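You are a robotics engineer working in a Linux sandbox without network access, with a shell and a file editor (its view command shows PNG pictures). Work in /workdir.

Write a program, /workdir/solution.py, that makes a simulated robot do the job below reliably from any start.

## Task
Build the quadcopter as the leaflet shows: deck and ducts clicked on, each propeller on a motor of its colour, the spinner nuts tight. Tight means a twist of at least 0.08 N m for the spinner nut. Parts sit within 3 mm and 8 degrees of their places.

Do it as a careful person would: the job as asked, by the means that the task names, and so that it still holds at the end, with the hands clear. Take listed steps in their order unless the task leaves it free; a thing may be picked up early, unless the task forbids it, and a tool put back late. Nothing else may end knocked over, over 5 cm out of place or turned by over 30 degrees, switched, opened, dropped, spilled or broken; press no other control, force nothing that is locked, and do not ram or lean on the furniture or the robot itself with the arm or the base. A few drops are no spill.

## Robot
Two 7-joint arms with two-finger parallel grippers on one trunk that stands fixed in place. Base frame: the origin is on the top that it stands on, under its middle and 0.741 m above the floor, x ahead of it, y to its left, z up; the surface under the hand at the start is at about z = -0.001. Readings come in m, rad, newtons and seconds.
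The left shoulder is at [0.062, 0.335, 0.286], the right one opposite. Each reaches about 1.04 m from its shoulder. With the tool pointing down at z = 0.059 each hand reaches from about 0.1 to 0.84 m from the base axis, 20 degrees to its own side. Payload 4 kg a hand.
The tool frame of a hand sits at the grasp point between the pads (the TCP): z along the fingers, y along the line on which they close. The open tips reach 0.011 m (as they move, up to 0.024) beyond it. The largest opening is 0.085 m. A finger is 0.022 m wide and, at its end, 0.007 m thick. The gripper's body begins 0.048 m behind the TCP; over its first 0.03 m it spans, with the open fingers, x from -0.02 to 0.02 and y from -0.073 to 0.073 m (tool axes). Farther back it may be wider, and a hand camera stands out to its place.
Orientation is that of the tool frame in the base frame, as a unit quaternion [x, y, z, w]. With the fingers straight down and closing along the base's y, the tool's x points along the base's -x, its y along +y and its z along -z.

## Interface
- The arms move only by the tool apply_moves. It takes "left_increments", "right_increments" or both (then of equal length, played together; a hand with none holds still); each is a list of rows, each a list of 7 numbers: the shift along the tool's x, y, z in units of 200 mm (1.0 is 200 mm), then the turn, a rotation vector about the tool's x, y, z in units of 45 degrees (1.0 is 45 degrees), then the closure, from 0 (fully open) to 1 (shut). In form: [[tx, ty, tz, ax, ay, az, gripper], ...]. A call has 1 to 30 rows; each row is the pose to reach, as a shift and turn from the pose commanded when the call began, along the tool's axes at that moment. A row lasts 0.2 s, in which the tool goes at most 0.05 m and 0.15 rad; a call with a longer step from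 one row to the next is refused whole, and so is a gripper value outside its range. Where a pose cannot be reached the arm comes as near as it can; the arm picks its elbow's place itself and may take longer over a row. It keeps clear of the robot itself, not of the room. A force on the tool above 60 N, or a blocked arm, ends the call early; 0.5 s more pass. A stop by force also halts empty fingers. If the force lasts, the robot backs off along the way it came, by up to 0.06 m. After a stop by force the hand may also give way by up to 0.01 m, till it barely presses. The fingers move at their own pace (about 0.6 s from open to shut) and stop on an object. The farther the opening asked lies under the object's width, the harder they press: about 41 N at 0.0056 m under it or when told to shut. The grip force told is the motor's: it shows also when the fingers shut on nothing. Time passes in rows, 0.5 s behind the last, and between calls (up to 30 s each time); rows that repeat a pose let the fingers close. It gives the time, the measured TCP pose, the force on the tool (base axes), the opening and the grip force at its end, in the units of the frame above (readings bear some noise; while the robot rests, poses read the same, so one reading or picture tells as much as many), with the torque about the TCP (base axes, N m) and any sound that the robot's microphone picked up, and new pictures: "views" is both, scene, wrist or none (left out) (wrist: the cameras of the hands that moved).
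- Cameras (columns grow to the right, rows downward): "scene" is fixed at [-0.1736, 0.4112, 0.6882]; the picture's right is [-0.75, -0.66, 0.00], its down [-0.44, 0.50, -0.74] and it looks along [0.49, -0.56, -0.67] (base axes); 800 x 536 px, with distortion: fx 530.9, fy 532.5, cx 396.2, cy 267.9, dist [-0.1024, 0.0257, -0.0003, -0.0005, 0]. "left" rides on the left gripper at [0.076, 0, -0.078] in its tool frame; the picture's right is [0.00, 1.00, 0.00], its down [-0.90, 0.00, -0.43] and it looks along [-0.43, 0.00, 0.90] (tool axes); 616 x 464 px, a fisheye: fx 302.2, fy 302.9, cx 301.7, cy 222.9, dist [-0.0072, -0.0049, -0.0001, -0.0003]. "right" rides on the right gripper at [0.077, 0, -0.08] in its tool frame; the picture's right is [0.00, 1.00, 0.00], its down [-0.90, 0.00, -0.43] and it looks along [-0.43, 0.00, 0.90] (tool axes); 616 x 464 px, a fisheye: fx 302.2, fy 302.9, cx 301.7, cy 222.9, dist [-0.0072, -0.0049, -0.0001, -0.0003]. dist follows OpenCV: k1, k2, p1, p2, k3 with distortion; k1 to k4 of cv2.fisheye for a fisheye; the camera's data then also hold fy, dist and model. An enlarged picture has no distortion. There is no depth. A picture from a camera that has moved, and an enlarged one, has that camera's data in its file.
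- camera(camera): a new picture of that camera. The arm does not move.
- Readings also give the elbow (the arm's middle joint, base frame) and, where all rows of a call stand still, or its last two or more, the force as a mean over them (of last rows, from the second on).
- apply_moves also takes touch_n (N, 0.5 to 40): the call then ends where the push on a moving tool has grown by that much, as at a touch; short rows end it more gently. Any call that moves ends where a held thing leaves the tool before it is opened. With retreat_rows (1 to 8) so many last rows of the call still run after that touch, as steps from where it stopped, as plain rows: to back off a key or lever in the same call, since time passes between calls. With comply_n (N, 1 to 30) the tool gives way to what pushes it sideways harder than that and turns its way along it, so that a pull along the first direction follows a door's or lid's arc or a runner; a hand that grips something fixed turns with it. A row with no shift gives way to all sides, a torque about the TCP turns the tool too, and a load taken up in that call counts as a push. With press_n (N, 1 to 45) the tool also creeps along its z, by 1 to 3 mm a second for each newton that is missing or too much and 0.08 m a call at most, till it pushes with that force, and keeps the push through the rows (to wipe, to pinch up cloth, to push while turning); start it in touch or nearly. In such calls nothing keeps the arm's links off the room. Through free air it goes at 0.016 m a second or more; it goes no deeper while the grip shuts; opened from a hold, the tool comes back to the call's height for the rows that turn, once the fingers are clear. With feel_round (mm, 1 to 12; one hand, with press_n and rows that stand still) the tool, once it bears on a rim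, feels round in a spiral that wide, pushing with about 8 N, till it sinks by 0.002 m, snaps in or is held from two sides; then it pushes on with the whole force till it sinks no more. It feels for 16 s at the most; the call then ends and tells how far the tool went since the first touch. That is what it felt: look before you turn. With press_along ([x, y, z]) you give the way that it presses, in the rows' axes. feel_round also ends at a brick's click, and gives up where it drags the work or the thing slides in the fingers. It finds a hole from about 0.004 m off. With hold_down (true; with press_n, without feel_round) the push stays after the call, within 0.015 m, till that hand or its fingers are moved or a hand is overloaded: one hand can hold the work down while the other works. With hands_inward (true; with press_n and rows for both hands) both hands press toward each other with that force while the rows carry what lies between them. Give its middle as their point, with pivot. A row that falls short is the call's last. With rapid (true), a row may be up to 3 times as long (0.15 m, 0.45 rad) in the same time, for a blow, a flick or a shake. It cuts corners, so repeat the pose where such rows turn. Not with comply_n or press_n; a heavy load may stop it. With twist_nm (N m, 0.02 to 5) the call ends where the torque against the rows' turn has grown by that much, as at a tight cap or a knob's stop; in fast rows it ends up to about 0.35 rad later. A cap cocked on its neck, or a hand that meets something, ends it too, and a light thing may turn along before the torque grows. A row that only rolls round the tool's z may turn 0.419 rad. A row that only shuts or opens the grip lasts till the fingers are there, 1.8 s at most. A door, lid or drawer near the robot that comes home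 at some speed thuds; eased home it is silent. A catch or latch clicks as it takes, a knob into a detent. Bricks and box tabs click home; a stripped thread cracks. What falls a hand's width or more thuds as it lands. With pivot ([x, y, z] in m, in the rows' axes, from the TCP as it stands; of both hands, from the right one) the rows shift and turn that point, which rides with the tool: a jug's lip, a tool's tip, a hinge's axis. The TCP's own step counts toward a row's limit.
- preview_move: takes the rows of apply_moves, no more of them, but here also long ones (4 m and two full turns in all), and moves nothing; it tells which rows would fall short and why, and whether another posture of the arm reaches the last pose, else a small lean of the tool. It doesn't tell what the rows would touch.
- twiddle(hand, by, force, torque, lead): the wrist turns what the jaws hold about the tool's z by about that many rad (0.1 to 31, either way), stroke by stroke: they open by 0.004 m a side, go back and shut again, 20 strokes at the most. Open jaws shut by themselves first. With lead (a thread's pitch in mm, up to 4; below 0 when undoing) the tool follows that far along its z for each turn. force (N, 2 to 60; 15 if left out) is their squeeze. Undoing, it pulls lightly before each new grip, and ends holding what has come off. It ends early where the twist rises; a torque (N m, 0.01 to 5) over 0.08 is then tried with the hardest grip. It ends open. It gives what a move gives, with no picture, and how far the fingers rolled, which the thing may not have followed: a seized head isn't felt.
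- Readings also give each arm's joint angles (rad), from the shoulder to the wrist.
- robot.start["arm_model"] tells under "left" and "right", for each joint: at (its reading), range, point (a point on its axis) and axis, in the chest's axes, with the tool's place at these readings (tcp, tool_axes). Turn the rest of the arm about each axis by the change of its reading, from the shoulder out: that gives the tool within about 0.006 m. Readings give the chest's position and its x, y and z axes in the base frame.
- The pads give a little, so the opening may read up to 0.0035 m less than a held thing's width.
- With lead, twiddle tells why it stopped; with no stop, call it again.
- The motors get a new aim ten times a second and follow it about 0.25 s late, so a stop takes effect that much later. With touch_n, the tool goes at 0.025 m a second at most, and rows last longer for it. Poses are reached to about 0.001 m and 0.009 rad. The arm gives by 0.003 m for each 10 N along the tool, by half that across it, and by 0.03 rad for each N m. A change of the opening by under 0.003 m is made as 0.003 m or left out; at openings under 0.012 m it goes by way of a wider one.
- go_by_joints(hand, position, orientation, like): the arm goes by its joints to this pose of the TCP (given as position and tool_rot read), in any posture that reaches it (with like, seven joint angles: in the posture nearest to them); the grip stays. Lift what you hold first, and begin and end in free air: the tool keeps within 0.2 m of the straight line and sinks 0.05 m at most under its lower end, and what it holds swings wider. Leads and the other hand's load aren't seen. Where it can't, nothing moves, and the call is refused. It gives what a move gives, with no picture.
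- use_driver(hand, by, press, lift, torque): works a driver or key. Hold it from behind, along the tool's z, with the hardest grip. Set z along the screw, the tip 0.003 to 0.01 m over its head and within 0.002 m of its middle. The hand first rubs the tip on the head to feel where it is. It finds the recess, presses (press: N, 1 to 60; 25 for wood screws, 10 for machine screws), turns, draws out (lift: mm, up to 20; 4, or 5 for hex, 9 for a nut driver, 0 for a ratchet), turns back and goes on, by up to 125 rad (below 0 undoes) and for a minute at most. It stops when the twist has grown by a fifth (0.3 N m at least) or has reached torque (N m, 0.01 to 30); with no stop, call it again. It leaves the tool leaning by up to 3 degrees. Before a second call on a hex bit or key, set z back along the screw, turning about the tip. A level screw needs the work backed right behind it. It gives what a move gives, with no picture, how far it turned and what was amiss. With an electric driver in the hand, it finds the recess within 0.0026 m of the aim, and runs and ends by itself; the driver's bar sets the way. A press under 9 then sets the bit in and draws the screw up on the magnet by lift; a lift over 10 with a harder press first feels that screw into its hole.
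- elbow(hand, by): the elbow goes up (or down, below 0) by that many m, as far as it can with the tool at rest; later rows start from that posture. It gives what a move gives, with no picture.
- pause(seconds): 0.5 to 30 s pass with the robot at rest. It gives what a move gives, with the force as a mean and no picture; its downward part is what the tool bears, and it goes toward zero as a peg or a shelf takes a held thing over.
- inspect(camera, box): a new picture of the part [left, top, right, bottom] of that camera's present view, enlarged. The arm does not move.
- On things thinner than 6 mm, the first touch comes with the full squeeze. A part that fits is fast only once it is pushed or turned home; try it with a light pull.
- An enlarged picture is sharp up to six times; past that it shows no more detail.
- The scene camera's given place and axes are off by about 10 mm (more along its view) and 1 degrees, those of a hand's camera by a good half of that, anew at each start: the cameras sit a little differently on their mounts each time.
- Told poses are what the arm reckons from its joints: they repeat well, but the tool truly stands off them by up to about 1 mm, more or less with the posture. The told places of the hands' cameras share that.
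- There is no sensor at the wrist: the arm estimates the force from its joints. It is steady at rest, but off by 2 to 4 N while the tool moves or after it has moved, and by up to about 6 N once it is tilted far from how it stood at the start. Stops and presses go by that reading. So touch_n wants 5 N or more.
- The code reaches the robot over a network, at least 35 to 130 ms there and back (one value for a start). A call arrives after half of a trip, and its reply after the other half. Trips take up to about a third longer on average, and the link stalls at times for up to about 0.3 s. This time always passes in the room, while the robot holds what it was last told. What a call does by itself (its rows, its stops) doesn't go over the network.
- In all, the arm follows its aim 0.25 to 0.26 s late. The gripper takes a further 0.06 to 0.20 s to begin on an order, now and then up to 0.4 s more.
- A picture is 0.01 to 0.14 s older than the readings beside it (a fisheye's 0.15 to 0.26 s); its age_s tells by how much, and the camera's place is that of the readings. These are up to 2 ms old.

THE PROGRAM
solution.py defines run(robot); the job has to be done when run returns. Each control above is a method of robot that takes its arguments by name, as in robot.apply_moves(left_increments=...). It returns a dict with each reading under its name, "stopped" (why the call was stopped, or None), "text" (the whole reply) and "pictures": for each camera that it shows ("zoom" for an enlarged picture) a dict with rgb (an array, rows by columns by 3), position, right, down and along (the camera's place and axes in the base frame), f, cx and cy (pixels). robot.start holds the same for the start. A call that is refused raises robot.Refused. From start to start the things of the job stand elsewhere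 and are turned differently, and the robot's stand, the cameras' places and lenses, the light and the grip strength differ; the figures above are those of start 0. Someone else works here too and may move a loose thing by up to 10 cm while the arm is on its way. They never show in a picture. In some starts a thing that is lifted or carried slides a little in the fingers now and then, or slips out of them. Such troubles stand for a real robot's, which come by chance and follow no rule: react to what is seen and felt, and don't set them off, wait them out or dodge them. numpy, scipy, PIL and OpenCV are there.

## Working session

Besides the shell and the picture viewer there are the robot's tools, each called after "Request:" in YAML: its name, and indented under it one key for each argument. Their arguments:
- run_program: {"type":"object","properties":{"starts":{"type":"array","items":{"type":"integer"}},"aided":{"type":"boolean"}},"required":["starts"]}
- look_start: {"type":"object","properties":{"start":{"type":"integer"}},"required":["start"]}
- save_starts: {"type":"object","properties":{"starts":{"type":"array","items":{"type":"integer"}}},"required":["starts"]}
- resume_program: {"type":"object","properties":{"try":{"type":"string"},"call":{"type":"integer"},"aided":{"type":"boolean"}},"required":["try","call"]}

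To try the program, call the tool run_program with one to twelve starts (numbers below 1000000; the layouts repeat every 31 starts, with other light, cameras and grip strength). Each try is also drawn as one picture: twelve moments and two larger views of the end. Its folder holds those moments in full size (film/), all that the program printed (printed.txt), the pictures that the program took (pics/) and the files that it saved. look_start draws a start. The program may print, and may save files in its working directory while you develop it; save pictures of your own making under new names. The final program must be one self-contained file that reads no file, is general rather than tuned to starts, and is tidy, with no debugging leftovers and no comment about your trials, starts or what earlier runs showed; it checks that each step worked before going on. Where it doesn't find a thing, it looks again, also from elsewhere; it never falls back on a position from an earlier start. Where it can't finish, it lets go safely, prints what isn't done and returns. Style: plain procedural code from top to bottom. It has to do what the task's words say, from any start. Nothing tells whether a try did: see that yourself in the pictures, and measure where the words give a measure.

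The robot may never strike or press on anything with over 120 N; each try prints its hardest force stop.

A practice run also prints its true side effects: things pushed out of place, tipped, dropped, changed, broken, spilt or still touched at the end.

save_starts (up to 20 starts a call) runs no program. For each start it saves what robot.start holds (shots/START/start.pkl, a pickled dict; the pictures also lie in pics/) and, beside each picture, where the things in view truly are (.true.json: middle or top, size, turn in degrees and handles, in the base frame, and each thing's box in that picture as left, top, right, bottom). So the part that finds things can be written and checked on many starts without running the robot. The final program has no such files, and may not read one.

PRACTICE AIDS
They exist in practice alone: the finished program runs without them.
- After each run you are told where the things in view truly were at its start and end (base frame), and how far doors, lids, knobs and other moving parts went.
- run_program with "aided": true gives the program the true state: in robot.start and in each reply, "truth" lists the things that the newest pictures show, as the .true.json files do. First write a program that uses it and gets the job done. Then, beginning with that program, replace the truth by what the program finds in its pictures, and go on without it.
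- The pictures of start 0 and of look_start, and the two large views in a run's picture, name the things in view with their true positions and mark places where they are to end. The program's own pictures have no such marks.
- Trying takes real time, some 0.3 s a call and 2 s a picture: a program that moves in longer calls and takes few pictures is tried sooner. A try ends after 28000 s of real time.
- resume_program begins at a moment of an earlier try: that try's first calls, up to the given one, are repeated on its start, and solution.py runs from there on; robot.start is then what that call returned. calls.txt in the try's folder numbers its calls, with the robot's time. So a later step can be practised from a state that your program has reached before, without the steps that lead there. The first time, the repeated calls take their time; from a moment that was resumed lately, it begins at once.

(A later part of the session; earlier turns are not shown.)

```bash
cd /workdir && cat src/f_measure* src/g_survey*
```

```text
# ---------------------------------------------------------------- measuring

def gripper_model(opening):
    """What the gripper hides from its camera."""
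    model, half, tip = new_model(), opening / 2, tip_reach(opening)
    for side in (-1, 1):
        add_solid(model, shift(0, side * (half + 3.5)), 23.4, 8.2, 0, tip - 40, tip + 0.7)
        add_solid(model, shift(0, side * (half + 9)), 20, 12, 0, tip - 40, tip - 1)
        add_solid(model, shift(0, side * (half + 36)), 30, 72, 0, -80, tip - 33)
    add_solid(model, HERE, 60, 90, 0, -200, -52)
    return finished(model)


def camera_at(hand, tool):
    """The hand's camera as it would stand with the tool at a pose."""
    arm = world["arms"][hand]
    return {**arm["lens"], "pose": tool @ arm["mount"] @ arm["error"], "bodies": [(gripper_model(opening_of(hand)), tool)]}


def balance(hand, picture):
    """Learns how far a camera's colours are off, from the picture that shows most of the wooden top before the robot."""
    arm, camera = world["arms"][hand], camera_at(hand, tool_pose(hand))
    cells = CELLS[(np.abs(CELLS - [275, 0, 0]) < [175, 260, 1]).all(2)]
    cells = cells[in_picture(camera, project(camera, cells), 20) & ~hidden(cells, camera["pose"][:3, 3], camera["bodies"])]
    if len(cells) > arm["wood"]:
        arm.update(wood=len(cells), cast=np.median(sample(chroma(picture["rgb"]), project(camera, cells)[None])[0], 0) - WOOD)


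def view_of(hand, picture):
    arm, told = world["arms"][hand], told_pose(picture)
    tool = told @ inverse(arm["mount"])
    if arm["load"]:
        move_thing(arm["load"][0], tool @ arm["load"][1])
    return {**picture, "hand": hand, "told": told, "tool": tool, "pose": told @ arm["error"], "cast": arm["cast"],
            "bodies": [(gripper_model(opening_of(hand)), tool)]}


def close_up(hand, points, margin):
    """An enlarged picture of some points in the room and a margin round them."""
    camera = camera_at(hand, tool_pose(hand))
    rows, columns = camera["rgb"].shape[:2]
    pixels = project(camera, np.atleast_2d(points))
    margin *= camera["f"] / np.linalg.norm(np.atleast_2d(points) - camera["pose"][:3, 3], axis=1).min()
    half = int(np.clip(np.ptp(pixels, axis=0).max() / 2 + margin, 45, 190))
    u, v = (int(value) for value in np.clip((pixels.min(0) + pixels.max(0)) / 2, half, [columns - half, 0.86 * rows - half]))
    reply = world["robot"].inspect(camera=hand, box=[u - half, v - half, u + half, v + half])
    return view_of(hand, reply["pictures"]["zoom"])


def portrait(hand, model, pose, margin):
    """An enlarged picture of what the hand's camera should see of a part."""
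    points = contours(model, pose, camera_at(hand, tool_pose(hand)))[0]
    return close_up(hand, points if len(points) else pose[:3, 3], margin)


def things_of(name, *states):
    return [thing for thing in world["things"] if name in (None, thing["kind"]) and (not states or thing["state"] in states)]


def move_thing(thing, pose):
    """Notes a new pose; what sits on the frame goes with it."""
    thing["pose"] = pose
    for part in world["things"]:
        if thing["kind"] == "frame" and part["state"] == "seated":
            part["pose"] = pose @ part["on_frame"]


def model_of(name):
    """The model to look for; that of the frame includes the parts that sit on it."""
    model = KINDS[name]["model"]
    for thing in world["things"]:
        if name == "frame" and thing["state"] == "seated":
            part, at = KINDS[thing["kind"]]["model"], thing["on_frame"]
            model = {**model, "solids": model["solids"] + [(solid[0] @ inverse(at), *solid[1:]) for solid in part["solids"]]}
            for key, ways in (("edges", (3, 6)), ("limbs", (3,)), ("patches", (3,))):
                rows = part[key].copy()
                rows[:, :3] = apply(at, rows[:, :3])
                for k in ways:
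                    rows[:, k:k + 3] = rows[:, k:k + 3] @ at[:3, :3].T
                model[key] = np.vstack([model[key], rows])
    return model


def neighbours(thing):
    """The other parts that may hide some of a thing."""
    reach = KINDS[thing["kind"]]["radius"] + 70
    return [(KINDS[other["kind"]]["model"], other["pose"]) for other in world["things"]
            if other is not thing and other["state"] != "lost" and (thing["kind"], other["state"]) != ("frame", "seated")
            and np.linalg.norm(middle_of(other) - middle_of(thing)) < reach + KINDS[other["kind"]]["radius"]]


def turned(name, pose, rotvec):
    """The pose turned about the part's middle."""
    middle = apply(pose, KINDS[name]["height"] / 2 * Z)
    return shift(*middle) @ turn(rotvec) @ shift(*-middle) @ pose


def at_rest(name, pose, table):
    """The nearest pose in which the part lies flat on the table or its holder; None if it lies askew."""
    for rest in KINDS[name]["rests"]:
        flat = turn(Z * yaw_of(pose @ inverse(rest))) @ rest
        flat[:3, 3] = *pose[:2, 3], table + rest[2, 3]
        distance, angle = gap(flat, pose)
        if distance < 5 and angle < 7 * DEG:
            return flat
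    return None


def agrees(found, least=0.42):
    return found["edges"] > least and found["edges"] + found["colours"] / 3 > 0.74


def sight(hand, thing, reach):
    """Measures a resting part anew, up to reach from where it was; False if it is not there."""
    name = thing["kind"]
    model = model_of(name)
    view, others = portrait(hand, model, thing["pose"], reach + 3), neighbours(thing)
    flat = at_rest(name, thing["pose"], world["arms"][hand]["table"])
    pose, spread = (thing["pose"], (4, 4, 2, 6, 6, 8)) if flat is None else (flat, (4, 4, 0.3, 0.1, 0.1, 8))
    step = 1.5 / KINDS[name]["radius"]
    guesses = [turned(name, pose, Z * k * step) for k in range(-5, 6)]
    found = fit(model, pose, [view], spread, others=others)
    if found["edges"] < 0.65 or gap(found["pose"], pose)[0] > 1.2:
        starts = search(model, guesses, view, reach, 1.2, others=others)
        found = best_fit(model, starts + [pose], [view], spread, others=others)
    if agrees(found):
        move_thing(thing, found["pose"])
    return agrees(found)


def sight_load(hand):
    """Measures how a part sits in the hand; False if it is not there."""
    arm = world["arms"][hand]
    thing, held = arm["load"]
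    name = thing["kind"]
    model = model_of(name)
    view = portrait(hand, model, tool_pose(hand) @ held, 8)
    tool, pose = view["tool"], thing["pose"]
    found = fit(model, pose, [view], (1.5, 0.5, 0.3, 1, 2, 4), axes=tool)
    if found["edges"] < 0.68 or gap(found["pose"], pose)[0] > 1.2:
        rolls = range(-20, 21, 4) if name in ("orange", "green") else [0]
        guesses = [turned(name, shift(*z * tool[:3, 2]) @ pose @ turn(Z * roll * DEG), pitch * DEG * tool[:3, 1])
                   for pitch in range(-20, 21, 5) for z in (-2, 0, 2, 4, 6) for roll in rolls]
        starts = search(model, guesses, view, 6, 1.0, axes=(tool[:3, 0], tool[:3, 1] / 4))
        found = best_fit(model, starts + [pose], [view], (2, 0.5, 1.5, 1, 5, 4), axes=tool)
    if agrees(found):
        arm["load"] = thing, inverse(tool) @ found["pose"]
        move_thing(thing, found["pose"])
    return agrees(found)


def solve_mount(hand, sightings, pose):
    """The error of the camera's mount and the flat pose of a part that reconcile several sightings of it."""
    def error_of(values):
        return shift(*values[:3]) @ turn(values[3:6] / 200)

    def pose_of(values):
        return shift(*values[6:9]) @ turn(Z * values[9] / 200)

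    def misfit(values):
        rows = [values[:6] / [5, 5, 5, 2, 2, 2]]
        for view, found in sightings:
            seen = view["told"] @ error_of(values) @ inverse(view["pose"]) @ found["pose"]
            doubt = 4 * np.linalg.inv(found["certainty"] + 1e-6 * np.eye(6)) + np.diag([0.15] * 3 + [0.002] * 3) ** 2
            difference = np.r_[seen[:3, 3] - values[6:9], rotvec_of(seen @ inverse(pose_of(values)))]
            rows.append(np.linalg.solve(np.linalg.cholesky(doubt), difference))
        return np.hstack(rows)

    solution = least_squares(misfit, np.r_[np.zeros(6), pose[:3, 3], 200 * yaw_of(pose)], loss="soft_l1", f_scale=2)
    return error_of(solution.x), pose_of(solution.x), np.abs(solution.fun).max()


def calibrate(hand, thing):
    """Learns how the hand's camera sits on its mount, and the table's height, by looking at one part from all sides."""
    arm, name, sightings, mounts = world["arms"][hand], thing["kind"], [], []
    middle, model = middle_of(thing), model_of(name)
    bearing = np.arctan2(*(middle - shoulder_of(hand))[1::-1])
    stands = [shift(*middle) @ pointing(bearing + yaw * DEG, tilt * DEG) @ shift(-aside, 0, -height) for yaw, tilt, aside, height in
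              ((0, 0, 30, 190), (115, 0, 0, 75), (0, 0, 0, 75), (-115, 0, 0, 75), (-90, -18, 0, 85), (-90, 25, 0, 85),
               (0, 25, 0, 85), (0, -18, 0, 85))]
    stands = [stand for stand in stands if clear_posture(hand, [stand], 85, berth=10) is not None][:6]
    if len(stands) < 5 or not park(other_hand(hand)):
        return False
    pose, error = thing["pose"], arm["error"]
    for stand in stands:
        if travel(hand, stand):
            view = close_up(hand, middle_of(thing, pose), KINDS[name]["radius"] + 24)
            view["pose"] = view["told"] @ error
            guesses = [shift(0, 0, z) @ turned(name, pose, Z * a * DEG) for a in (-3, 3) for z in (-9, 0, 9)]
            starts = search(model, guesses, view, 28, 2, keep=1)
            found = best_fit(model, starts, [view], (8, 8, 8, 2, 2, 8), reaches=(3, 1.5, 0.9, 0.55, 0.35))
            if not agrees(found):
                thing["state"] = "lost"
                return False
            sightings.append((view, found))
            mounts.append(inverse(tool_pose(hand)) @ view["told"])
            error, pose, worst = solve_mount(hand, sightings, pose)
    if len(sightings) < 5 or worst > 8:
        return False
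    mount = shift(*np.mean(mounts, 0)[:3, 3]) @ turn(np.mean([rotvec_of(mount) for mount in mounts], 0))
    arm.update(error=error, mount=mount, table=pose[2, 3], calibrated=True)
    world["table"] = np.mean([arm["table"] for arm in world["arms"].values() if arm["calibrated"]])
    return True


# ---------------------------------------------------------------- mapping the table

def grown(mask, margin):
    """A mask of the map widened by so many mm, or narrowed if they are below zero."""
    if margin < 0:
        return ~grown(~mask, -margin)
    return cv2.distanceTransform((~mask).astype(np.uint8), cv2.DIST_L2, 5) <= margin / CELL + 0.01


def without_specks(mask, least):
    _, labels, stats, _ = cv2.connectedComponentsWithStats(mask.astype(np.uint8))
    return mask & (stats[labels, cv2.CC_STAT_AREA] >= least)


def unhidden(hand, camera, points, joints):
    """Which points a hand's camera sees past its fingers, the mast and the arms, whose postures are given."""
    eye, pixels = camera["pose"][:3, 3], project(camera, points)
    seen = in_picture(camera, pixels, 3) & (np.linalg.norm(pixels - [camera["cx"], camera["cy"]], axis=1) < camera["f"])
    seen[seen] = ~hidden(points[seen], eye, [*camera["bodies"], world["fixtures"][0][:2]])
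    for arm in HANDS:
        centres, radii = arm_balls(arm, joints[arm], 85)
        large = radii > (40 if arm == hand else 8)
        offsets = centres[0, large] - eye
        along = unit(points[seen] - eye) @ offsets.T
        seen[seen] = ~((along > 0) & ((offsets ** 2).sum(1) - along ** 2 < (radii[large] + 3) ** 2)).any(1)
    return seen


def chart(view):
    """Lays a wide picture out on the map: which cells it shows, and which of them are bare wood."""
    arm = world["arms"][view["hand"]]
    view.update(pose=view["told"] @ arm["error"], table=arm["table"], doubt=0 if arm["calibrated"] else 12)
    cells, eye = CELLS + arm["table"] * Z, view["pose"][:3, 3]
    distance = np.linalg.norm(cells - eye, axis=2)
    seen = distance < min(1.6 * eye[2], 570)
    seen[seen] = unhidden(view["hand"], view, cells[seen], view["joints"])
    light = view["rgb"].max(2)
    even = np.abs(np.log((light + 12.0) / (cv2.medianBlur(light, 11) + 12.0))) < 0.3
    strange = without_specks(~((colour_mask(view, "wood") > 0) & even), 16)
    view.update(pixels=project(view, cells).astype(np.float32), seen=seen, explained=view.get("explained", False) & seen,
                weight=(grown(seen, -12 - view["doubt"]) * (400 / distance) ** 6).astype(np.float32))
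    view["bare"] = seen & (sample(cv2.blur(strange.astype(np.float32), (3, 3)), view["pixels"]) < 0.2)


def shadow_of(view, model, pose):
    """The cells that a body covers in a wide picture."""
    eye, mask = view["pose"][:3, 3], np.zeros(CELLS.shape[:2], np.uint8)
    ring = np.array([(np.cos(a), np.sin(a), 0) for a in (np.arange(16) + 0.5) * PI / 8])
    for at, hx, hy, corner, z0, z1, _ in model["solids"]:
        rim = np.sign(ring) * [hx, hy, 0] + corner * ring
        rays = apply(pose @ inverse(at), np.vstack([rim + z0 * Z, rim + z1 * Z])) - eye
        if rays[:, 2].max() < -20:
            cells = (eye + rays * (view["table"] - eye[2]) / rays[:, 2:] - CELLS[0, 0]) / CELL
            cv2.fillConvexPoly(mask, cv2.convexHull(np.round(cells[:, 1::-1]).astype(np.int32)), 1)
    return mask > 0


def covered_cells(view):
    """The cells that the known parts cover in a wide picture."""
    mask = np.zeros_like(view["seen"])
    for thing in things_of(None, "loose", "seated"):
        mask |= shadow_of(view, KINDS[thing["kind"]]["model"], thing["pose"])
    return mask


def room_axes(rim):
    """The directions of the walls, from the cells where the bare top ends."""
    def sharpness(yaw):
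        counts = [np.histogram(values, 800, (-1200, 1200))[0] for values in (rim @ turn(Z * yaw)[:3, :2]).T]
        return (ndimage.gaussian_filter1d(np.array(counts, float), 1.5) ** 2).sum()

    return turn(Z * max(np.arange(-25, 25, 0.25) * DEG, key=sharpness))[:3, :3]


def extremes(pick, lanes, values, mask, default):
    """For each lane of the map, the least or greatest value among its cells in the mask."""
    result = np.full(lanes.max() + 1, float(default))
    pick.at(result, lanes[mask], values[mask])
    return result


def draw_map():
    """Works out the walls, the leaflets and the clutter from all wide pictures; what was not seen counts as taken."""
    views, footprints = world["views"], np.zeros(CELLS.shape[:2], bool)
    doubt = max(view["doubt"] for view in views)
    for view in views:
        known = [covered_cells(view)] + [shadow_of(view, model, pose) for model, pose, _ in world["fixtures"][1:]]
        view["explained"] |= grown(np.any(known, axis=0), 12 + view["doubt"]) & view["seen"]
    for thing in things_of(None, "loose", "seated"):
        footprints |= shadow_of({"pose": shift(0, 0, 1e5), "table": 0}, KINDS[thing["kind"]]["model"], thing["pose"])
    seen, bare = (np.any([view[key] for view in views], axis=0) for key in ("seen", "bare"))
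    safe = sum(view["weight"] * (grown(view["bare"] | view["explained"], -6 - view["doubt"]) - 0.5) for view in views) > 0
    top = ndimage.binary_fill_holes(without_specks(grown(grown(bare | footprints, -8), 8), 1200))
    axes = room_axes(CELLS[top & grown(seen & ~top, CELL)])
    depth, side = np.moveaxis(CELLS @ axes[:, :2], 2, 0)
    rows, columns = (np.round((values - values.min()) / CELL).astype(int) for values in (depth, side))
    front, back = np.sort(depth[top])[[25, -25]]
    right = np.percentile(extremes(np.minimum, rows, side, top, 1e4)[np.unique(rows[top])], 25)
    right = min(right, shoulder_of("right") @ axes[:, 1] - 100)
    farthest = ndimage.grey_closing(extremes(np.maximum, columns, depth, top, front), 31)
    first_gap = extremes(np.minimum, columns, depth, ~top & (depth > back - LEAFLET), 1e4)
    open_top = depth < ndimage.grey_closing(np.minimum(first_gap, back), 15)[columns]
    safe |= (depth > back - LEAFLET) & grown(bare | np.any([view["explained"] for view in views], axis=0), -6)
    stand = distance_to(*world["fixtures"][0][:2], CELLS.reshape(-1, 3)).reshape(seen.shape) < 24
    clutter = grown(open_top & (depth > front) & (side > right), -20 - doubt) & ~safe & ~stand
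    clutter &= grown(seen, -32) | (CELLS[..., 0] > 150)
    clutter &= grown(without_specks(clutter, 70), 80)
    leaflets = ~open_top & (side > right + 70) & (depth < back - 45)
    if world["slot"] is not None:
        leaflets = (leaflets | ndimage.shift(leaflets, SLIDE / CELL * axes[:2, 1], order=0)) & (side > world["slot"])
    world["room"] = {"axes": axes, "front": front, "right": right, "back": back,
                     "inside": (depth > front) & (depth < farthest[columns]) & (side > right),
                     "leaflets": ndimage.distance_transform_edt(~leaflets, (0.87 * CELL, CELL)),
                     "clutter": CELL * ndimage.distance_transform_edt(~clutter)}


# ---------------------------------------------------------------- finding the parts

def candidates(view, name):
    """The places where a wide picture shows something of such a part's size and colour, the nearest first."""
    facts, eye = KINDS[name], view["pose"][:3, 3]
    unknown = grown(view["seen"], -8) & world["room"]["inside"] & ~grown(covered_cells(view), 4)
    coloured = sample(colour_mask(view, facts["colour"]), view["pixels"]) > 127
    level, spots = apply(facts["rests"][0], facts["height"] / 2 * Z)[2], []
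    for mask in (~view["bare"], coloured):
        solid = grown(grown(ndimage.binary_fill_holes(mask & unknown), -CELL), CELL)
        count, labels, stats, centres = cv2.connectedComponentsWithStats(solid.astype(np.uint8))
        for k in range(1, count):
            spot = CELLS[0, 0] + np.r_[CELL * centres[k, ::-1], view["table"]]
            spot += (eye - spot) * level / (eye - spot)[2]
            sized = facts["area"][0] < stats[k, cv2.CC_STAT_AREA] * CELL ** 2 < facts["area"][1]
            if sized and all(np.linalg.norm(spot - other) > 12 for other in spots):
                patch = labels == k
                if coloured[patch].mean() > 0.1 and view["bare"][grown(patch, 14) & ~grown(patch, 4)].mean() > 0.4:
                    spots.append(spot)
    return sorted(spots, key=lambda spot: np.linalg.norm(spot - eye))


def recognise(view, thing, spot, reach=8):
    """Tells from an enlarged picture whether the part lies at a spot, and if so notes its pose."""
    name, arm = thing["kind"], world["arms"][view["hand"]]
    facts, model, eye = KINDS[name], model_of(name), view["pose"][:3, 3]
    step, starts = np.clip(facts["radius"] / 16, 1.2, 4), []
    for rest in facts["rests"] if arm["calibrated"] else facts["rests"][:1]:
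        middle = apply(rest, facts["height"] / 2 * Z)
        centre = spot + (eye - spot) * (arm["table"] + middle[2] - spot[2]) / (eye - spot)[2]
        period = 2 * PI / (facts["symmetry"] if abs(rest[2, 2]) > 0.9 else 1)
        yaws = np.arange(0, period, 1.8 * step / facts["radius"])
        starts += search(model, [shift(*centre) @ turn(Z * yaw) @ shift(*-middle) @ rest for yaw in yaws], view,
                         0.2 * facts["radius"] + reach, step)
    spread = (4, 4, 0.2, 0.1, 0.1, 8) if arm["calibrated"] else (8, 8, 6, 0.7, 0.7, 8)
    found = best_fit(model, starts, [view], spread, reaches=(step + 1, 1.5, 0.9, 0.55, 0.35))
    if not agrees(found, 0.55 + 1.2 / facts["radius"]) or found["colours"] < 0.35:
        return False
    thing.update(state="loose", view=view, faint=found["edges"] < 0.62 + 2.8 / facts["radius"] and np.linalg.norm(eye - spot) > 280)
    move_thing(thing, found["pose"])
    return True


def envelope(name):
    model, size = new_model(), KINDS[name]["radius"] + 3
    add_solid(model, HERE, 2 * size, 2 * size, size, -3, KINDS[name]["height"] + 3)
    return finished(model)


def wide_view(hand):
    picture = world["robot"].camera(camera=hand)["pictures"][hand]
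    balance(hand, picture)
    view = view_of(hand, picture)
    view["joints"] = {arm: joints_of(arm) for arm in HANDS}
    view["bodies"] += [(envelope(thing["kind"]), thing["pose"]) for thing in things_of(None, "held")]
    chart(view)
    world["views"].append(view)
    return view


def take_stock(hand):
    """Takes a wide picture, adds it to the map and looks in it for the parts that are missing."""
    view = wide_view(hand)
    draw_map()
    for name in KINDS:
        for spot in candidates(view, name)[:6] if things_of(name, "lost") else ():
            known = on_map(covered_cells(view).astype(float), spot[None])[0] > 0.5
            if things_of(name, "lost") and not known:
                recognise(close_up(hand, spot, 1.2 * KINDS[name]["radius"] + 8), things_of(name, "lost")[0], spot)
    draw_map()


def look_at(spot, distance, twist=0.0):
    """Points a hand's camera at a spot on the table and takes stock from there; twist varies the side it looks from.

    Returns the hand that looked, if any.
    """
    loaded = [hand for hand in HANDS if world["arms"][hand]["load"]]
    around = spot + np.array([(x, y, 0) for x in (-70, 0, 70) for y in (-70, 0, 70)])
    stands = []
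    for hand, yaw, tilt in itertools.product(loaded or HANDS, range(-135, 136, 45), (0, 15, -15, 30, -30, 42, -42)):
        bearing = np.arctan2(*(spot - shoulder_of(hand))[1::-1])
        cost = abs(tilt) / 15 + abs(yaw * DEG - twist) / 2 + 1.5 * world["arms"][hand]["parked"]
        cost -= 3 * world["arms"][hand]["calibrated"]
        stands.append((cost, hand, shift(*spot) @ pointing(bearing + yaw * DEG, tilt * DEG) @ shift(0, 0, -distance)))
    tries = 0
    for _, hand, stand in sorted(stands, key=lambda entry: entry[0]):
        joints = {hand: clear_posture(hand, [stand], 85, world["arms"][hand]["load"], berth=20 if world["arms"][hand]["calibrated"] else 35),
                  other_hand(hand): world["arms"][other_hand(hand)]["home"]}
        if joints[hand] is None or unhidden(hand, {**camera_at(hand, stand), "bodies": []}, around, joints).mean() < 0.5:
            continue
        if park(other_hand(hand)) and travel(hand, stand):
            if not loaded:
                set_opening(hand, 85.5)
            take_stock(hand)
            return hand
        tries += 1
        if tries == 3:
            break
    return None


def place_of(thing):
    return np.r_[middle_of(thing)[:2], world["table"]]


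def confirm():
    """Takes a closer look at the parts that were recognised only faintly, from afar."""
    for thing in things_of(None) * 3 if any(arm["calibrated"] for arm in world["arms"].values()) else ():
        if thing["faint"] and thing["state"] == "loose":
            thing.update(state="lost", faint=False)
            if not look_at(place_of(thing), 130):
                thing["state"] = "loose"


def sweep(twist, whole):
    """Looks over the table from the wall on the right leftward: all of it, or only till nothing is missing."""
    visited = []
    confirm()
    while whole or things_of(None, "lost"):
        room = world["room"]
        depths = room["front"] + 150, max(room["back"] - LEAFLET, room["front"] + 480)
        spots = [room["axes"] @ [depth, room["right"] + 110 + 220 * k, world["table"]] for k in range(4) for depth in depths[::(-1) ** k]]
        spots = [spot for spot in spots if all(np.linalg.norm(spot - before) > 110 for before in visited)]
        if not spots:
            break
        visited.append(spots[0])
        look_at(spots[0], 310, twist)
        confirm()


def look_round(thing):
    """Looks for a part round the place where it was, from several sides."""
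    for distance in (230, 310, 150):
        if thing["state"] == "lost" and thing["pose"] is not None:
            hand = look_at(place_of(thing), distance, wrap(2.0 * len(world["views"]), 4.6))
            if hand and thing["state"] == "lost" and thing["kind"] == "frame":
                recognise(close_up(hand, middle_of(thing), 210), thing, middle_of(thing), 95)


def find_lost():
    """Looks for the parts that are not where they were: first round there, then all over the table."""
    for thing in things_of(None, "lost"):
        look_round(thing)
    sweep(wrap(2.0 * len(world["views"]), 4.6), False)


def reconsider(hand):
    """Reads a camera's earlier pictures again, once its mount is known."""
    for thing in things_of(None, "loose"):
        view = thing["view"]
        if view["hand"] == hand:
            middle = apply(inverse(view["pose"]), middle_of(thing))
            view["pose"], thing["state"] = view["told"] @ world["arms"][hand]["error"], "lost"
            recognise(view, thing, apply(view["pose"], middle))
    for view in world["views"]:
        chart(view)
    draw_map()


def add_holder():
    """Notes the wooden board with pegs that the propellers come on."""
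    pegs = np.array([thing["pose"][:3, 3] for name in ("orange", "green") for thing in things_of(name, "loose")
                     if thing["pose"][2, 3] > world["table"] + 8])
    if len(pegs) > 1:
        along = np.linalg.svd(pegs - pegs.mean(0))[2][0]
        pose = shift(*pegs.mean(0)[:2], world["table"]) @ turn(Z * np.arctan2(along[1], along[0]))
        model = new_model()
        add_solid(model, HERE, 2 * np.abs(apply(inverse(pose), pegs)[:, 0]).max() + 42, 88, 0, 0, 8)
        for x, y, _ in apply(inverse(pose), pegs):
            add_solid(model, shift(x, y), 6, 6, 3, 8, 28)
        world["fixtures"].append((finished(model), pose, 1))


def survey():
    """Maps the table, beginning high over its middle, finds the parts and calibrates the cameras on a duct."""
    for hand in HANDS:
        balance(hand, world["robot"].start["pictures"][hand])
        glide(hand, shift(0, 0, max(0, 320 - tool_pose(hand)[2, 3])) @ tool_pose(hand))
    park("left")
    for yaw in (60, 0, -70):
        if travel("right", shift(*shoulder_of("right")[:2]) @ shift(260, 270, 610) @ pointing(yaw * DEG, 22 * DEG) @ shift(0, 0, 310)):
            wide_view("right")
    if not world["views"]:
        return
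    draw_map()
    sweep(0.0, True)
    for hand in ("right", "left") * 2:
        ducts = things_of("duct", "loose")
        places = np.array([middle_of(duct) for duct in ducts]).reshape(-1, 3)
        reach = np.linalg.norm((places - shoulder_of(hand))[:, :2], axis=1)
        for k in np.argsort(0.3 * np.abs(reach - 430) - np.minimum(room_distance(places), 220)):
            if not world["arms"][hand]["calibrated"] and calibrate(hand, ducts[k]):
                reconsider(hand)
        sweep(1.2, False)
    add_holder()
```

```bash
cd /workdir && cat src/h_plan* src/i_work*
```

```text
# ---------------------------------------------------------------- choosing a grasp

def tips_on(grip, approach, floors):
    """Where the finger tips go, in the part's axes, so that the pads cover most of the faces; and how much they cover.

    A floor is a direction and the level along it that both corners of the tips have to stay above.
    """
    across, upward, edge = np.cross(grip["axis"], grip["up"]), grip["up"], np.cross(grip["axis"], approach)
    ticks, shares = np.arange(-16, 16.1, 0.4), np.linspace(-0.8, 0.8, 5)
    tips = (grip["centre"] + ticks[:, None, None] * across + ticks[:, None] * upward).reshape(-1, 3)
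    for up, level in floors:
        tips = tips[tips @ up - 11 * abs(edge @ up) >= level - 0.05]
    if not len(tips):
        return None, 0.0
    spots = grip["centre"] + (shares[:, None, None] * grip["span"][0] * across + shares[:, None] * grip["span"][1] * upward).reshape(-1, 3)
    depth, aside = (tips[:, None] - spots) @ approach, np.abs((tips[:, None] - spots) @ edge)
    cover = np.clip(np.minimum(depth, 11 - aside) / 2 + 0.25, 0, 1).mean(1)
    best = np.argmax(cover - 0.01 * np.abs((tips - grip["centre"]) @ edge) + 0.002 * np.minimum(depth.min(1), 3))
    return tips[best], cover[best]


def holds(name, source, target, seating):
    """The ways to hold a part that is to go from one pose to another, as the tool's poses in the part's axes."""
    facts, found = KINDS[name], []
    for grip, angle in itertools.product(facts["grips"], range(-180, 180, 10)):
        approach = turn(grip["axis"] * angle * DEG)[:3, :3] @ -grip["up"]
        leans = [angle_between(approach, -pose[2, :3]) / DEG for pose in (source, target)]
        level = abs(source[2, :3] @ grip["axis"]) < 0.6 and abs(target[2, :3] @ grip["axis"]) < 0.2
        if not level or leans[0] > 72 or leans[1] > (facts["slant"] if seating else 70) + 2:
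            continue
        floors = [(source[2, :3], world["table"] + 1.2 - source[2, 3] + abs(source[2, :3] @ grip["axis"]) * (grip["width"] / 2 + 11))]
        if not seating:
            floors.append((target[2, :3], world["table"] + (1.2 if leans[1] < 5 else -0.5) - target[2, 3]))
        if seating or grip["ledge"]:
            floors.append((Z, grip["floor"]))
        if name == "frame" and things_of("battery", "seated"):
            floors.append((Z, 7))
        tips, cover = tips_on(grip, approach, floors)
        for side in (-1, 1) if cover > 0.3 else ():
            tool = shift(*tips - tip_reach(grip["width"]) * approach)
            tool[:3, :3] = np.array([np.cross(side * grip["axis"], approach), side * grip["axis"], approach]).T
            under = sum(max(0.0, -pose[2, :3] @ tool[:3, 0] - 0.55) for pose in (source, target))
            cost = sum(leans) / 20 + 3 * (1 - cover) + 10 * under + 0.12 * (grip["width"] - facts["grips"][0]["width"])
            centres, radii = balls_on_tool([source @ tool, target @ tool], grip["width"])
            if (centres[..., 2] - radii)[:, radii > 8].min() > world["table"] + 1:
                found.append({"tool": tool, "width": grip["width"], "cost": cost})
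    return sorted(found, key=lambda hold: hold["cost"])


def stations(grasp):
    """The poses that a hand passes at a grasp: just short of it, drawn back from it, and lifted."""
    return [shift(0, 0, 2) @ grasp, grasp @ shift(0, 0, -45), shift(0, 0, 22) @ grasp]


def strain(hand, thing, pose, hold, opening):
    """How awkward it is to have the open hand round a part at a pose, and to come there; None if it cannot be done."""
    joints = clear_posture(hand, stations(pose @ hold["tool"]), opening, ignore=[thing])
    if joints is None:
        return None
    return np.abs(joints) @ [0, 0, 2, 0, 0.5, 0, 0.3] + 1.5 * max(0.0, abs(joints[3] - 1.6) - 0.6) + 5 * max(0.0, 0.4 - abs(joints[5]))


def ways_to_pick(thing, target, seating):
    """Every hand and hold with which a part can be picked up so as to end turned like the target, the best first."""
    source = at_rest(thing["kind"], thing["pose"], world["table"])
    source, ways = thing["pose"] if source is None else source, []
    for hold, hand in itertools.product(holds(thing["kind"], source, target, seating), HANDS):
        for play in (16, 8) if world["arms"][hand]["calibrated"] else ():
            cost = strain(hand, thing, source, hold, hold["width"] + play)
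            if cost is not None:
                failures = sum(tried == hand and gap(tool, hold["tool"])[1] < 0.1 for tried, tool in thing["failures"])
                cost += hold["cost"] + 0.5 * world["arms"][hand]["parked"] + 4 / play + failures
                ways.append({**hold, "hand": hand, "opening": hold["width"] + play, "cost": cost})
                break
    return sorted(ways, key=lambda way: way["cost"])


def plan_seating(thing, seat):
    """The best way to take a part straight to its seat on the frame, or None."""
    frame, count, plans = things_of("frame")[0], KINDS[thing["kind"]]["symmetry"], []
    for way in ways_to_pick(thing, frame["pose"] @ seat, True):
        if plans and way["cost"] > min(plan["cost"] for plan in plans):
            break
        for k in range(count):
            target = seat @ turn(Z * 2 * PI * k / count)
            cost = strain(way["hand"], thing, frame["pose"] @ target, way, way["width"] + 8)
            if cost is not None:
                outward = (target @ way["tool"])[:2, 0] @ seat[:2, 3] / 100
                plans.append({**way, "target": target, "cost": way["cost"] + cost + 0.7 + outward})
    return min(plans, key=lambda plan: plan["cost"], default=None)


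def fixed_distance(points):
    """The distance to everything that stays where it is."""
    return np.min([room_distance(points)] + [distance_to(model, pose, points) for model, pose, _ in world["fixtures"]], axis=0)


def reaches_of(points):
    return np.array([np.linalg.norm((points - shoulder_of(hand))[:, :2], axis=1) for hand in HANDS])


def ease_of(points):
    """For each hand, how far the points lie within the ring where it works with ease."""
    idle = np.array([[not world["arms"][hand]["calibrated"]] for hand in HANDS])
    return np.minimum(reaches_of(points) - 278, 700 - reaches_of(points)) - 1000 * idle


def motors_at(pose):
    return apply(pose, [(x, y, 0) for x, y, _ in MOTORS])


def in_the_way(name, pose):
    """The loose parts that lie where such a part is to go; a nut also needs room for the fingers."""
    found = []
    for thing in things_of(None, "loose"):
        points = apply(thing["pose"], KINDS[thing["kind"]]["model"]["edges"][::3, :3]) * [1, 1, 0] + (pose[2, 3] + 10) * Z
        room = np.linalg.norm((points - pose[:3, 3])[:, :2], axis=1).min() - KINDS[name]["radius"]
        if name == "frame" and room < 60:
            room = distance_to(model_of(name), pose, points + 2 * Z).min() - 8
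        if thing["kind"] != "frame" and room < (24 if thing["kind"] == "nut" and name in ("frame", "duct") else 3):
            found.append(thing)
    return found


def building_sites():
    """Poses of the frame in which a hand can work and turn over every seat; those that take the least moving first."""
    here = things_of("frame")[0]["pose"]
    poses = [here] + [shift(x, y, world["table"]) @ turn(Z * (yaw_of(here) + k * PI / 8))
                      for x in range(220, 520, 20) for y in range(-700, 200, 20) for k in range(-4, 4)]
    seats = np.vstack([np.vstack([motors_at(pose), pose[:3, 3]]) for pose in poses])
    spare = np.min([ease_of(seats).max(0), reaches_of(seats).min(0) - 180, fixed_distance(seats + 8 * Z) - 44,
                    fixed_distance(seats + 138 * Z) - 112], axis=0).reshape(-1, 5).min(1)
    if spare[0] > (-8 if things_of(None, "seated") else 0):
        return [here]
    poses = sorted((pose for pose, room in zip(poses, spare) if room > 6), key=lambda pose: gap(pose, here)[0])[:400]
    return sorted(poses, key=lambda pose: len(in_the_way("frame", pose)) + gap(pose, here)[0] / 150 + gap(pose, here)[1])


def free_spots(thing, hands):
    """Bare places on the table, in reach of the hands, with room for a part and the fingers; the handiest first."""
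    spots = np.array([(x, y, world["table"]) for x in range(100, 660, 15) for y in range(-760, 420, 15)], float)
    room = np.minimum(fixed_distance(spots + 8 * Z), spots @ world["room"]["axes"][:, 0] - world["room"]["front"] - 60)
    for other in things_of(None, "loose", "lost"):
        if other is not thing and other["pose"] is not None:
            room = np.minimum(room, distance_to(KINDS[other["kind"]]["model"], other["pose"], spots + 10 * Z))
    for place, radius in [(motor, 68) for motor in motors_at(world["site"])] + world["taken"]:
        room = np.minimum(room, np.linalg.norm(spots - place, axis=1) - radius)
    room -= KINDS[thing["kind"]]["radius"]
    ease = ease_of(spots) - 5
    merit = np.minimum(room, 45) + 0.2 * np.clip(ease, -40, 100).sum(0) + 0.2 * np.minimum(fixed_distance(spots + 110 * Z), 130)
    chosen = []
    for k in np.argsort(0.04 * np.linalg.norm(spots - middle_of(thing), axis=1) - merit):
        reached = any(ease[HANDS.index(hand), k] > 0 for hand in hands)
        if room[k] > 10 and reached and all(np.linalg.norm(spots[k] - spot) > 55 for spot in chosen):
            chosen.append(spots[k])
    return chosen[:16]


def plan_setting(thing, ways, targets):
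    """The ways to set a part down on the table at any of the targets, the best first."""
    costs = [(way, target, strain(way["hand"], thing, shift(0, 0, 1) @ target, way, way["width"] + 12))
             for way in ways for target in targets]
    plans = [{**way, "target": target, "cost": way["cost"] + cost} for way, target, cost in costs if cost is not None]
    return sorted(plans, key=lambda plan: plan["cost"])


def plan_shift(thing, rest, suits, ways=None):
    """A way to set a part down at a bare place, lying as rest says, in a pose for which suits is true; or None."""
    ways = ways or ways_to_pick(thing, shift(0, 0, world["table"]) @ rest, False)[:5]
    for spot in free_spots(thing, {way["hand"] for way in ways}):
        targets = [shift(*spot) @ turn(Z * (yaw_of(thing["pose"] @ inverse(rest)) + k * PI / 6)) @ rest for k in range(12)]
        for plan in plan_setting(thing, ways, targets)[:4]:
            before, thing["pose"] = thing["pose"], plan["target"]
            good, thing["pose"] = suits(thing), before
            if good:
                return plan
    return None


def can_stand_up(thing):
    return bool(ways_to_pick(thing, shift(0, 0, world["table"]), False))


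def plan_handier(thing, suits):
    """A way to stand a part upright where suits is true, or else to lay it down where it can be stood up."""
    plan = plan_shift(thing, HERE, suits)
    for rest in KINDS[thing["kind"]]["rests"]:
        if plan is None and abs(rest[2, 2]) < 0.5:
            plan = plan_shift(thing, rest, can_stand_up)
    return plan


# ---------------------------------------------------------------- handling

def holding(hand):
    """Whether the fingers still stand on the part that they took."""
    arm = world["arms"][hand]
    return opening_of(hand) > 1 and abs(opening_of(hand) - arm["width"] + 1) < 3.2 and reading(hand, "grasp_force") > 8


def let_go(hand, state, play=10.0, back=45.0):
    """Opens the fingers and draws them back; state is what has become of the part."""
    arm = world["arms"][hand]
    thing, held = arm["load"]
    move_thing(thing, tool_pose(hand) @ held)
    thing["state"], arm["load"] = state, None
    set_opening(hand, min(85.5, arm["width"] + play))
    if back:
        glide(hand, tool_pose(hand) @ shift(0, 0, -back), step=6)


def pick(thing, plan):
    """Takes a part up as planned; False if it has moved or did not come along."""
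    hand, hold, planned = plan["hand"], plan["tool"], thing["pose"]
    arm = world["arms"][hand]
    thing["failures"].append((hand, hold))
    if not park(other_hand(hand)):
        return False
    set_opening(hand, plan["opening"])
    if not travel(hand, planned @ hold @ shift(0, 0, -45), *stations(planned @ hold)):
        return False
    for reach in (12, 3):
        if not sight(hand, thing, reach):
            thing["state"] = "lost"
            return False
        grasp = thing["pose"] @ hold
        if not (can_glide(hand, stations(grasp)[0], [thing]) and arrive(hand, grasp @ shift(0, 0, -22))):
            return False
    glide(hand, grasp, step=2.0, touch_n=7)
    if gap(tool_pose(hand), grasp)[0] > 2:
        glide(hand, grasp @ shift(0, 0, -45), step=6)
        return False
    set_opening(hand, plan["width"] - 7)
    thing.update(state="held", source=thing["pose"])
    arm.update(load=(thing, shift(*(inverse(tool_pose(hand)) @ grasp)[:3, 3] * [1, 0, 1]) @ inverse(hold)), width=plan["width"])
    if not holding(hand):
        let_go(hand, "loose", plan["opening"] - plan["width"])
        return False
    glide(hand, shift(0, 0, 45 if can_glide(hand, shift(0, 0, 45) @ grasp) else 22) @ grasp, step=4)
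    if not holding(hand):
        let_go(hand, "lost", back=0)
        return False
    thing["failures"].clear()
    return True


def set_down(hand, target):
    """Sets the held part down on the table; False if it cannot get there or the place is taken."""
    arm = world["arms"][hand]
    target = shift(0, 0, arm["table"] - world["table"]) @ target
    tool = target @ inverse(arm["load"][1])
    if not travel(hand, shift(0, 0, 36) @ tool, *stations(tool)) or not holding(hand):
        return False
    sight_load(hand)
    tool = target @ inverse(arm["load"][1])
    corners = apply(tool, [(x, 0, tip_reach(arm["width"])) for x in (-11, 11)])
    tool = shift(0, 0, max(0.3, arm["table"] + 0.7 - corners[:, 2].min())) @ tool
    if not can_glide(hand, shift(0, 0, 6) @ tool):
        return False
    glide(hand, shift(0, 0, 32) @ tool, step=6)
    if not glide(hand, shift(0, 0, 6) @ tool, step=4, touch_n=8)["stopped"]:
        glide(hand, tool, step=1.2, touch_n=7)
    if gap(tool_pose(hand), tool)[0] > 5 or not holding(hand):
        world["taken"].append((target[:3, 3], 30))
        glide(hand, shift(0, 0, 45) @ tool, step=6)
        return False
    let_go(hand, "loose", 14)
    return True


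def slide_leaflet():
    """Pushes the leaflet a little way from the wall with the shut fingers, to make room for a hand beside it."""
    hand, axes = "right", world["room"]["axes"]
    depth, side = (CELLS[world["room"]["leaflets"] == 0] @ axes)[:, :2].T
    edge = np.sort(side)[10]
    corner = shift(*axes @ [np.sort(depth[side < edge + 40])[5], edge, world["table"]]) @ turn(Z * yaw_of(axes))
    for tilt, yaw in itertools.product((60, 40), (0, -20, 20)):
        start, end = (corner @ shift(70, aside, 136) @ pointing(yaw * DEG, tilt * DEG) @ shift(0, 0, -7) for aside in (-24, SLIDE - 13.5))
        poses = [start @ shift(0, 0, -40), start, end @ shift(0, 0, -40)]
        if clear_posture(hand, poses, 0) is not None and park(other_hand(hand)):
            set_opening(hand, 0)
            if travel(hand, *poses, end) and arrive(hand, start, 4):
                glide(hand, end, step=2, touch_n=8)
                world["slot"] = edge + SLIDE - gap(tool_pose(hand), end)[0] - 2
                glide(hand, shift(*-8 * axes[:, 1]) @ tool_pose(hand))
                glide(hand, tool_pose(hand) @ shift(0, 0, -40), step=8)
                take_stock(hand)
                return True
    return False


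def height_over(hand, seat):
    """How far the held part is above its seat."""
    return (inverse(things_of("frame")[0]["pose"] @ seat) @ tool_pose(hand) @ world["arms"][hand]["load"][1])[2, 3]


def sight_frame(hand, reach):
    frame = things_of("frame")[0]
    if frame["state"] != "lost" and not sight(hand, frame, reach):
        frame["state"] = "lost"
    return frame["state"] != "lost"


def keep_to_frame(hand):
    """Measures the frame; if it has been moved, finds it and takes the hand back to where it stood over it."""
    frame, opening = things_of("frame")[0], opening_of(hand)
    stand = inverse(frame["pose"]) @ tool_pose(hand)
    for _ in range(3):
        if gap(frame["pose"] @ stand, tool_pose(hand))[0] < 4 and sight_frame(hand, 8):
            return True
        look_round(frame)
        if frame["state"] != "lost" and park(other_hand(hand)):
            set_opening(hand, opening)
            travel(hand, frame["pose"] @ stand)
    return False


def insert(hand, seat):
    """Brings the held part over its seat, lines it up by sight and lowers it; False if it does not go in."""
    arm, frame = world["arms"][hand], things_of("frame")[0]
    lead, hover = KINDS[arm["load"][0]["kind"]]["lead"], max(45, OVERHEAD - seat[2, 3])

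    def aim(height):
        return frame["pose"] @ shift(0, 0, height) @ seat @ inverse(arm["load"][1])

    def line_up(reach):
        return (holding(hand) and sight_load(hand) and sight_frame(hand, reach)
                and can_glide(hand, aim(6)) and arrive(hand, aim(lead + 2 + reach / 3)))

    if frame["state"] == "lost" or not travel(hand, aim(hover), *stations(aim(0))):
        return False
    top, world["snapped"] = tool_pose(hand)[2, 3], False
    if line_up(10) and line_up(3):
        send(hand, [aim(height) for height in np.arange(lead + 2, -1.1, -1.0)], touch_n=12)
        for force in (12, 20, 0):
            if not sight_frame(hand, 3):
                break
            sight_load(hand)
            if height_over(hand, seat) < 2.4:
                return True
            if force and holding(hand):
                send(hand, [arm["aim"]] * 2, press_n=force, feel_round=force / 6, press_along=(-arm["aim"][2, :3]).tolist())
    glide(hand, shift(0, 0, top - tool_pose(hand)[2, 3]) @ tool_pose(hand), step=4)
    return False


def press_home(name, seat):
    """Presses with the finger tips on a part that lies on its seat, harder and harder, till it snaps in.

    Returns the hand that stands over the seat afterwards, if any.
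    """
    frame, (opening, level) = things_of("frame")[0], KINDS[name]["press"]
    stands = [(hand, seat @ shift(0, 0, level + tip_reach(opening) + 4.5) @ pointing(k * PI / 2)) for hand in HANDS for k in range(4)]
    stands.sort(key=lambda entry: gap(frame["pose"] @ entry[1], tool_pose(entry[0]))[1] + 4 * world["arms"][entry[0]]["parked"])
    for hand, stand in stands:
        poses = [shift(0, 0, z) @ frame["pose"] @ stand for z in (40, 3)]
        if world["arms"][hand]["calibrated"] and clear_posture(hand, poses, opening) is not None and park(other_hand(hand)):
            set_opening(hand, opening)
            if not (travel(hand, *poses) and keep_to_frame(hand) and arrive(hand, frame["pose"] @ stand)):
                return None
            glide(hand, frame["pose"] @ shift(0, 0, -7) @ stand, step=1.5, touch_n=7)
            for force in (18, 27, 36, 45):
                if not world["snapped"]:
                    send(hand, [world["arms"][hand]["aim"]] * 6, press_n=force)
            for height in (6, 20, 45):
                glide(hand, frame["pose"] @ shift(0, 0, height) @ stand, step=8)
            return hand
    return None


def tighten(hand):
    """Screws the nut between the fingers down till the twist has risen to half as much again as is asked."""
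    arm, reply = world["arms"][hand], {"stopped": None}
    for _ in range(5):
        if not reply["stopped"]:
            reply = note(world["robot"].twiddle(hand=hand, by=14, lead=1.0, torque=0.12))
    arm["closure"] = 1 - (arm["width"] + 10) / 85.5
    track_aim(hand)
    return "torque asked" in (reply["stopped"] or "")
```

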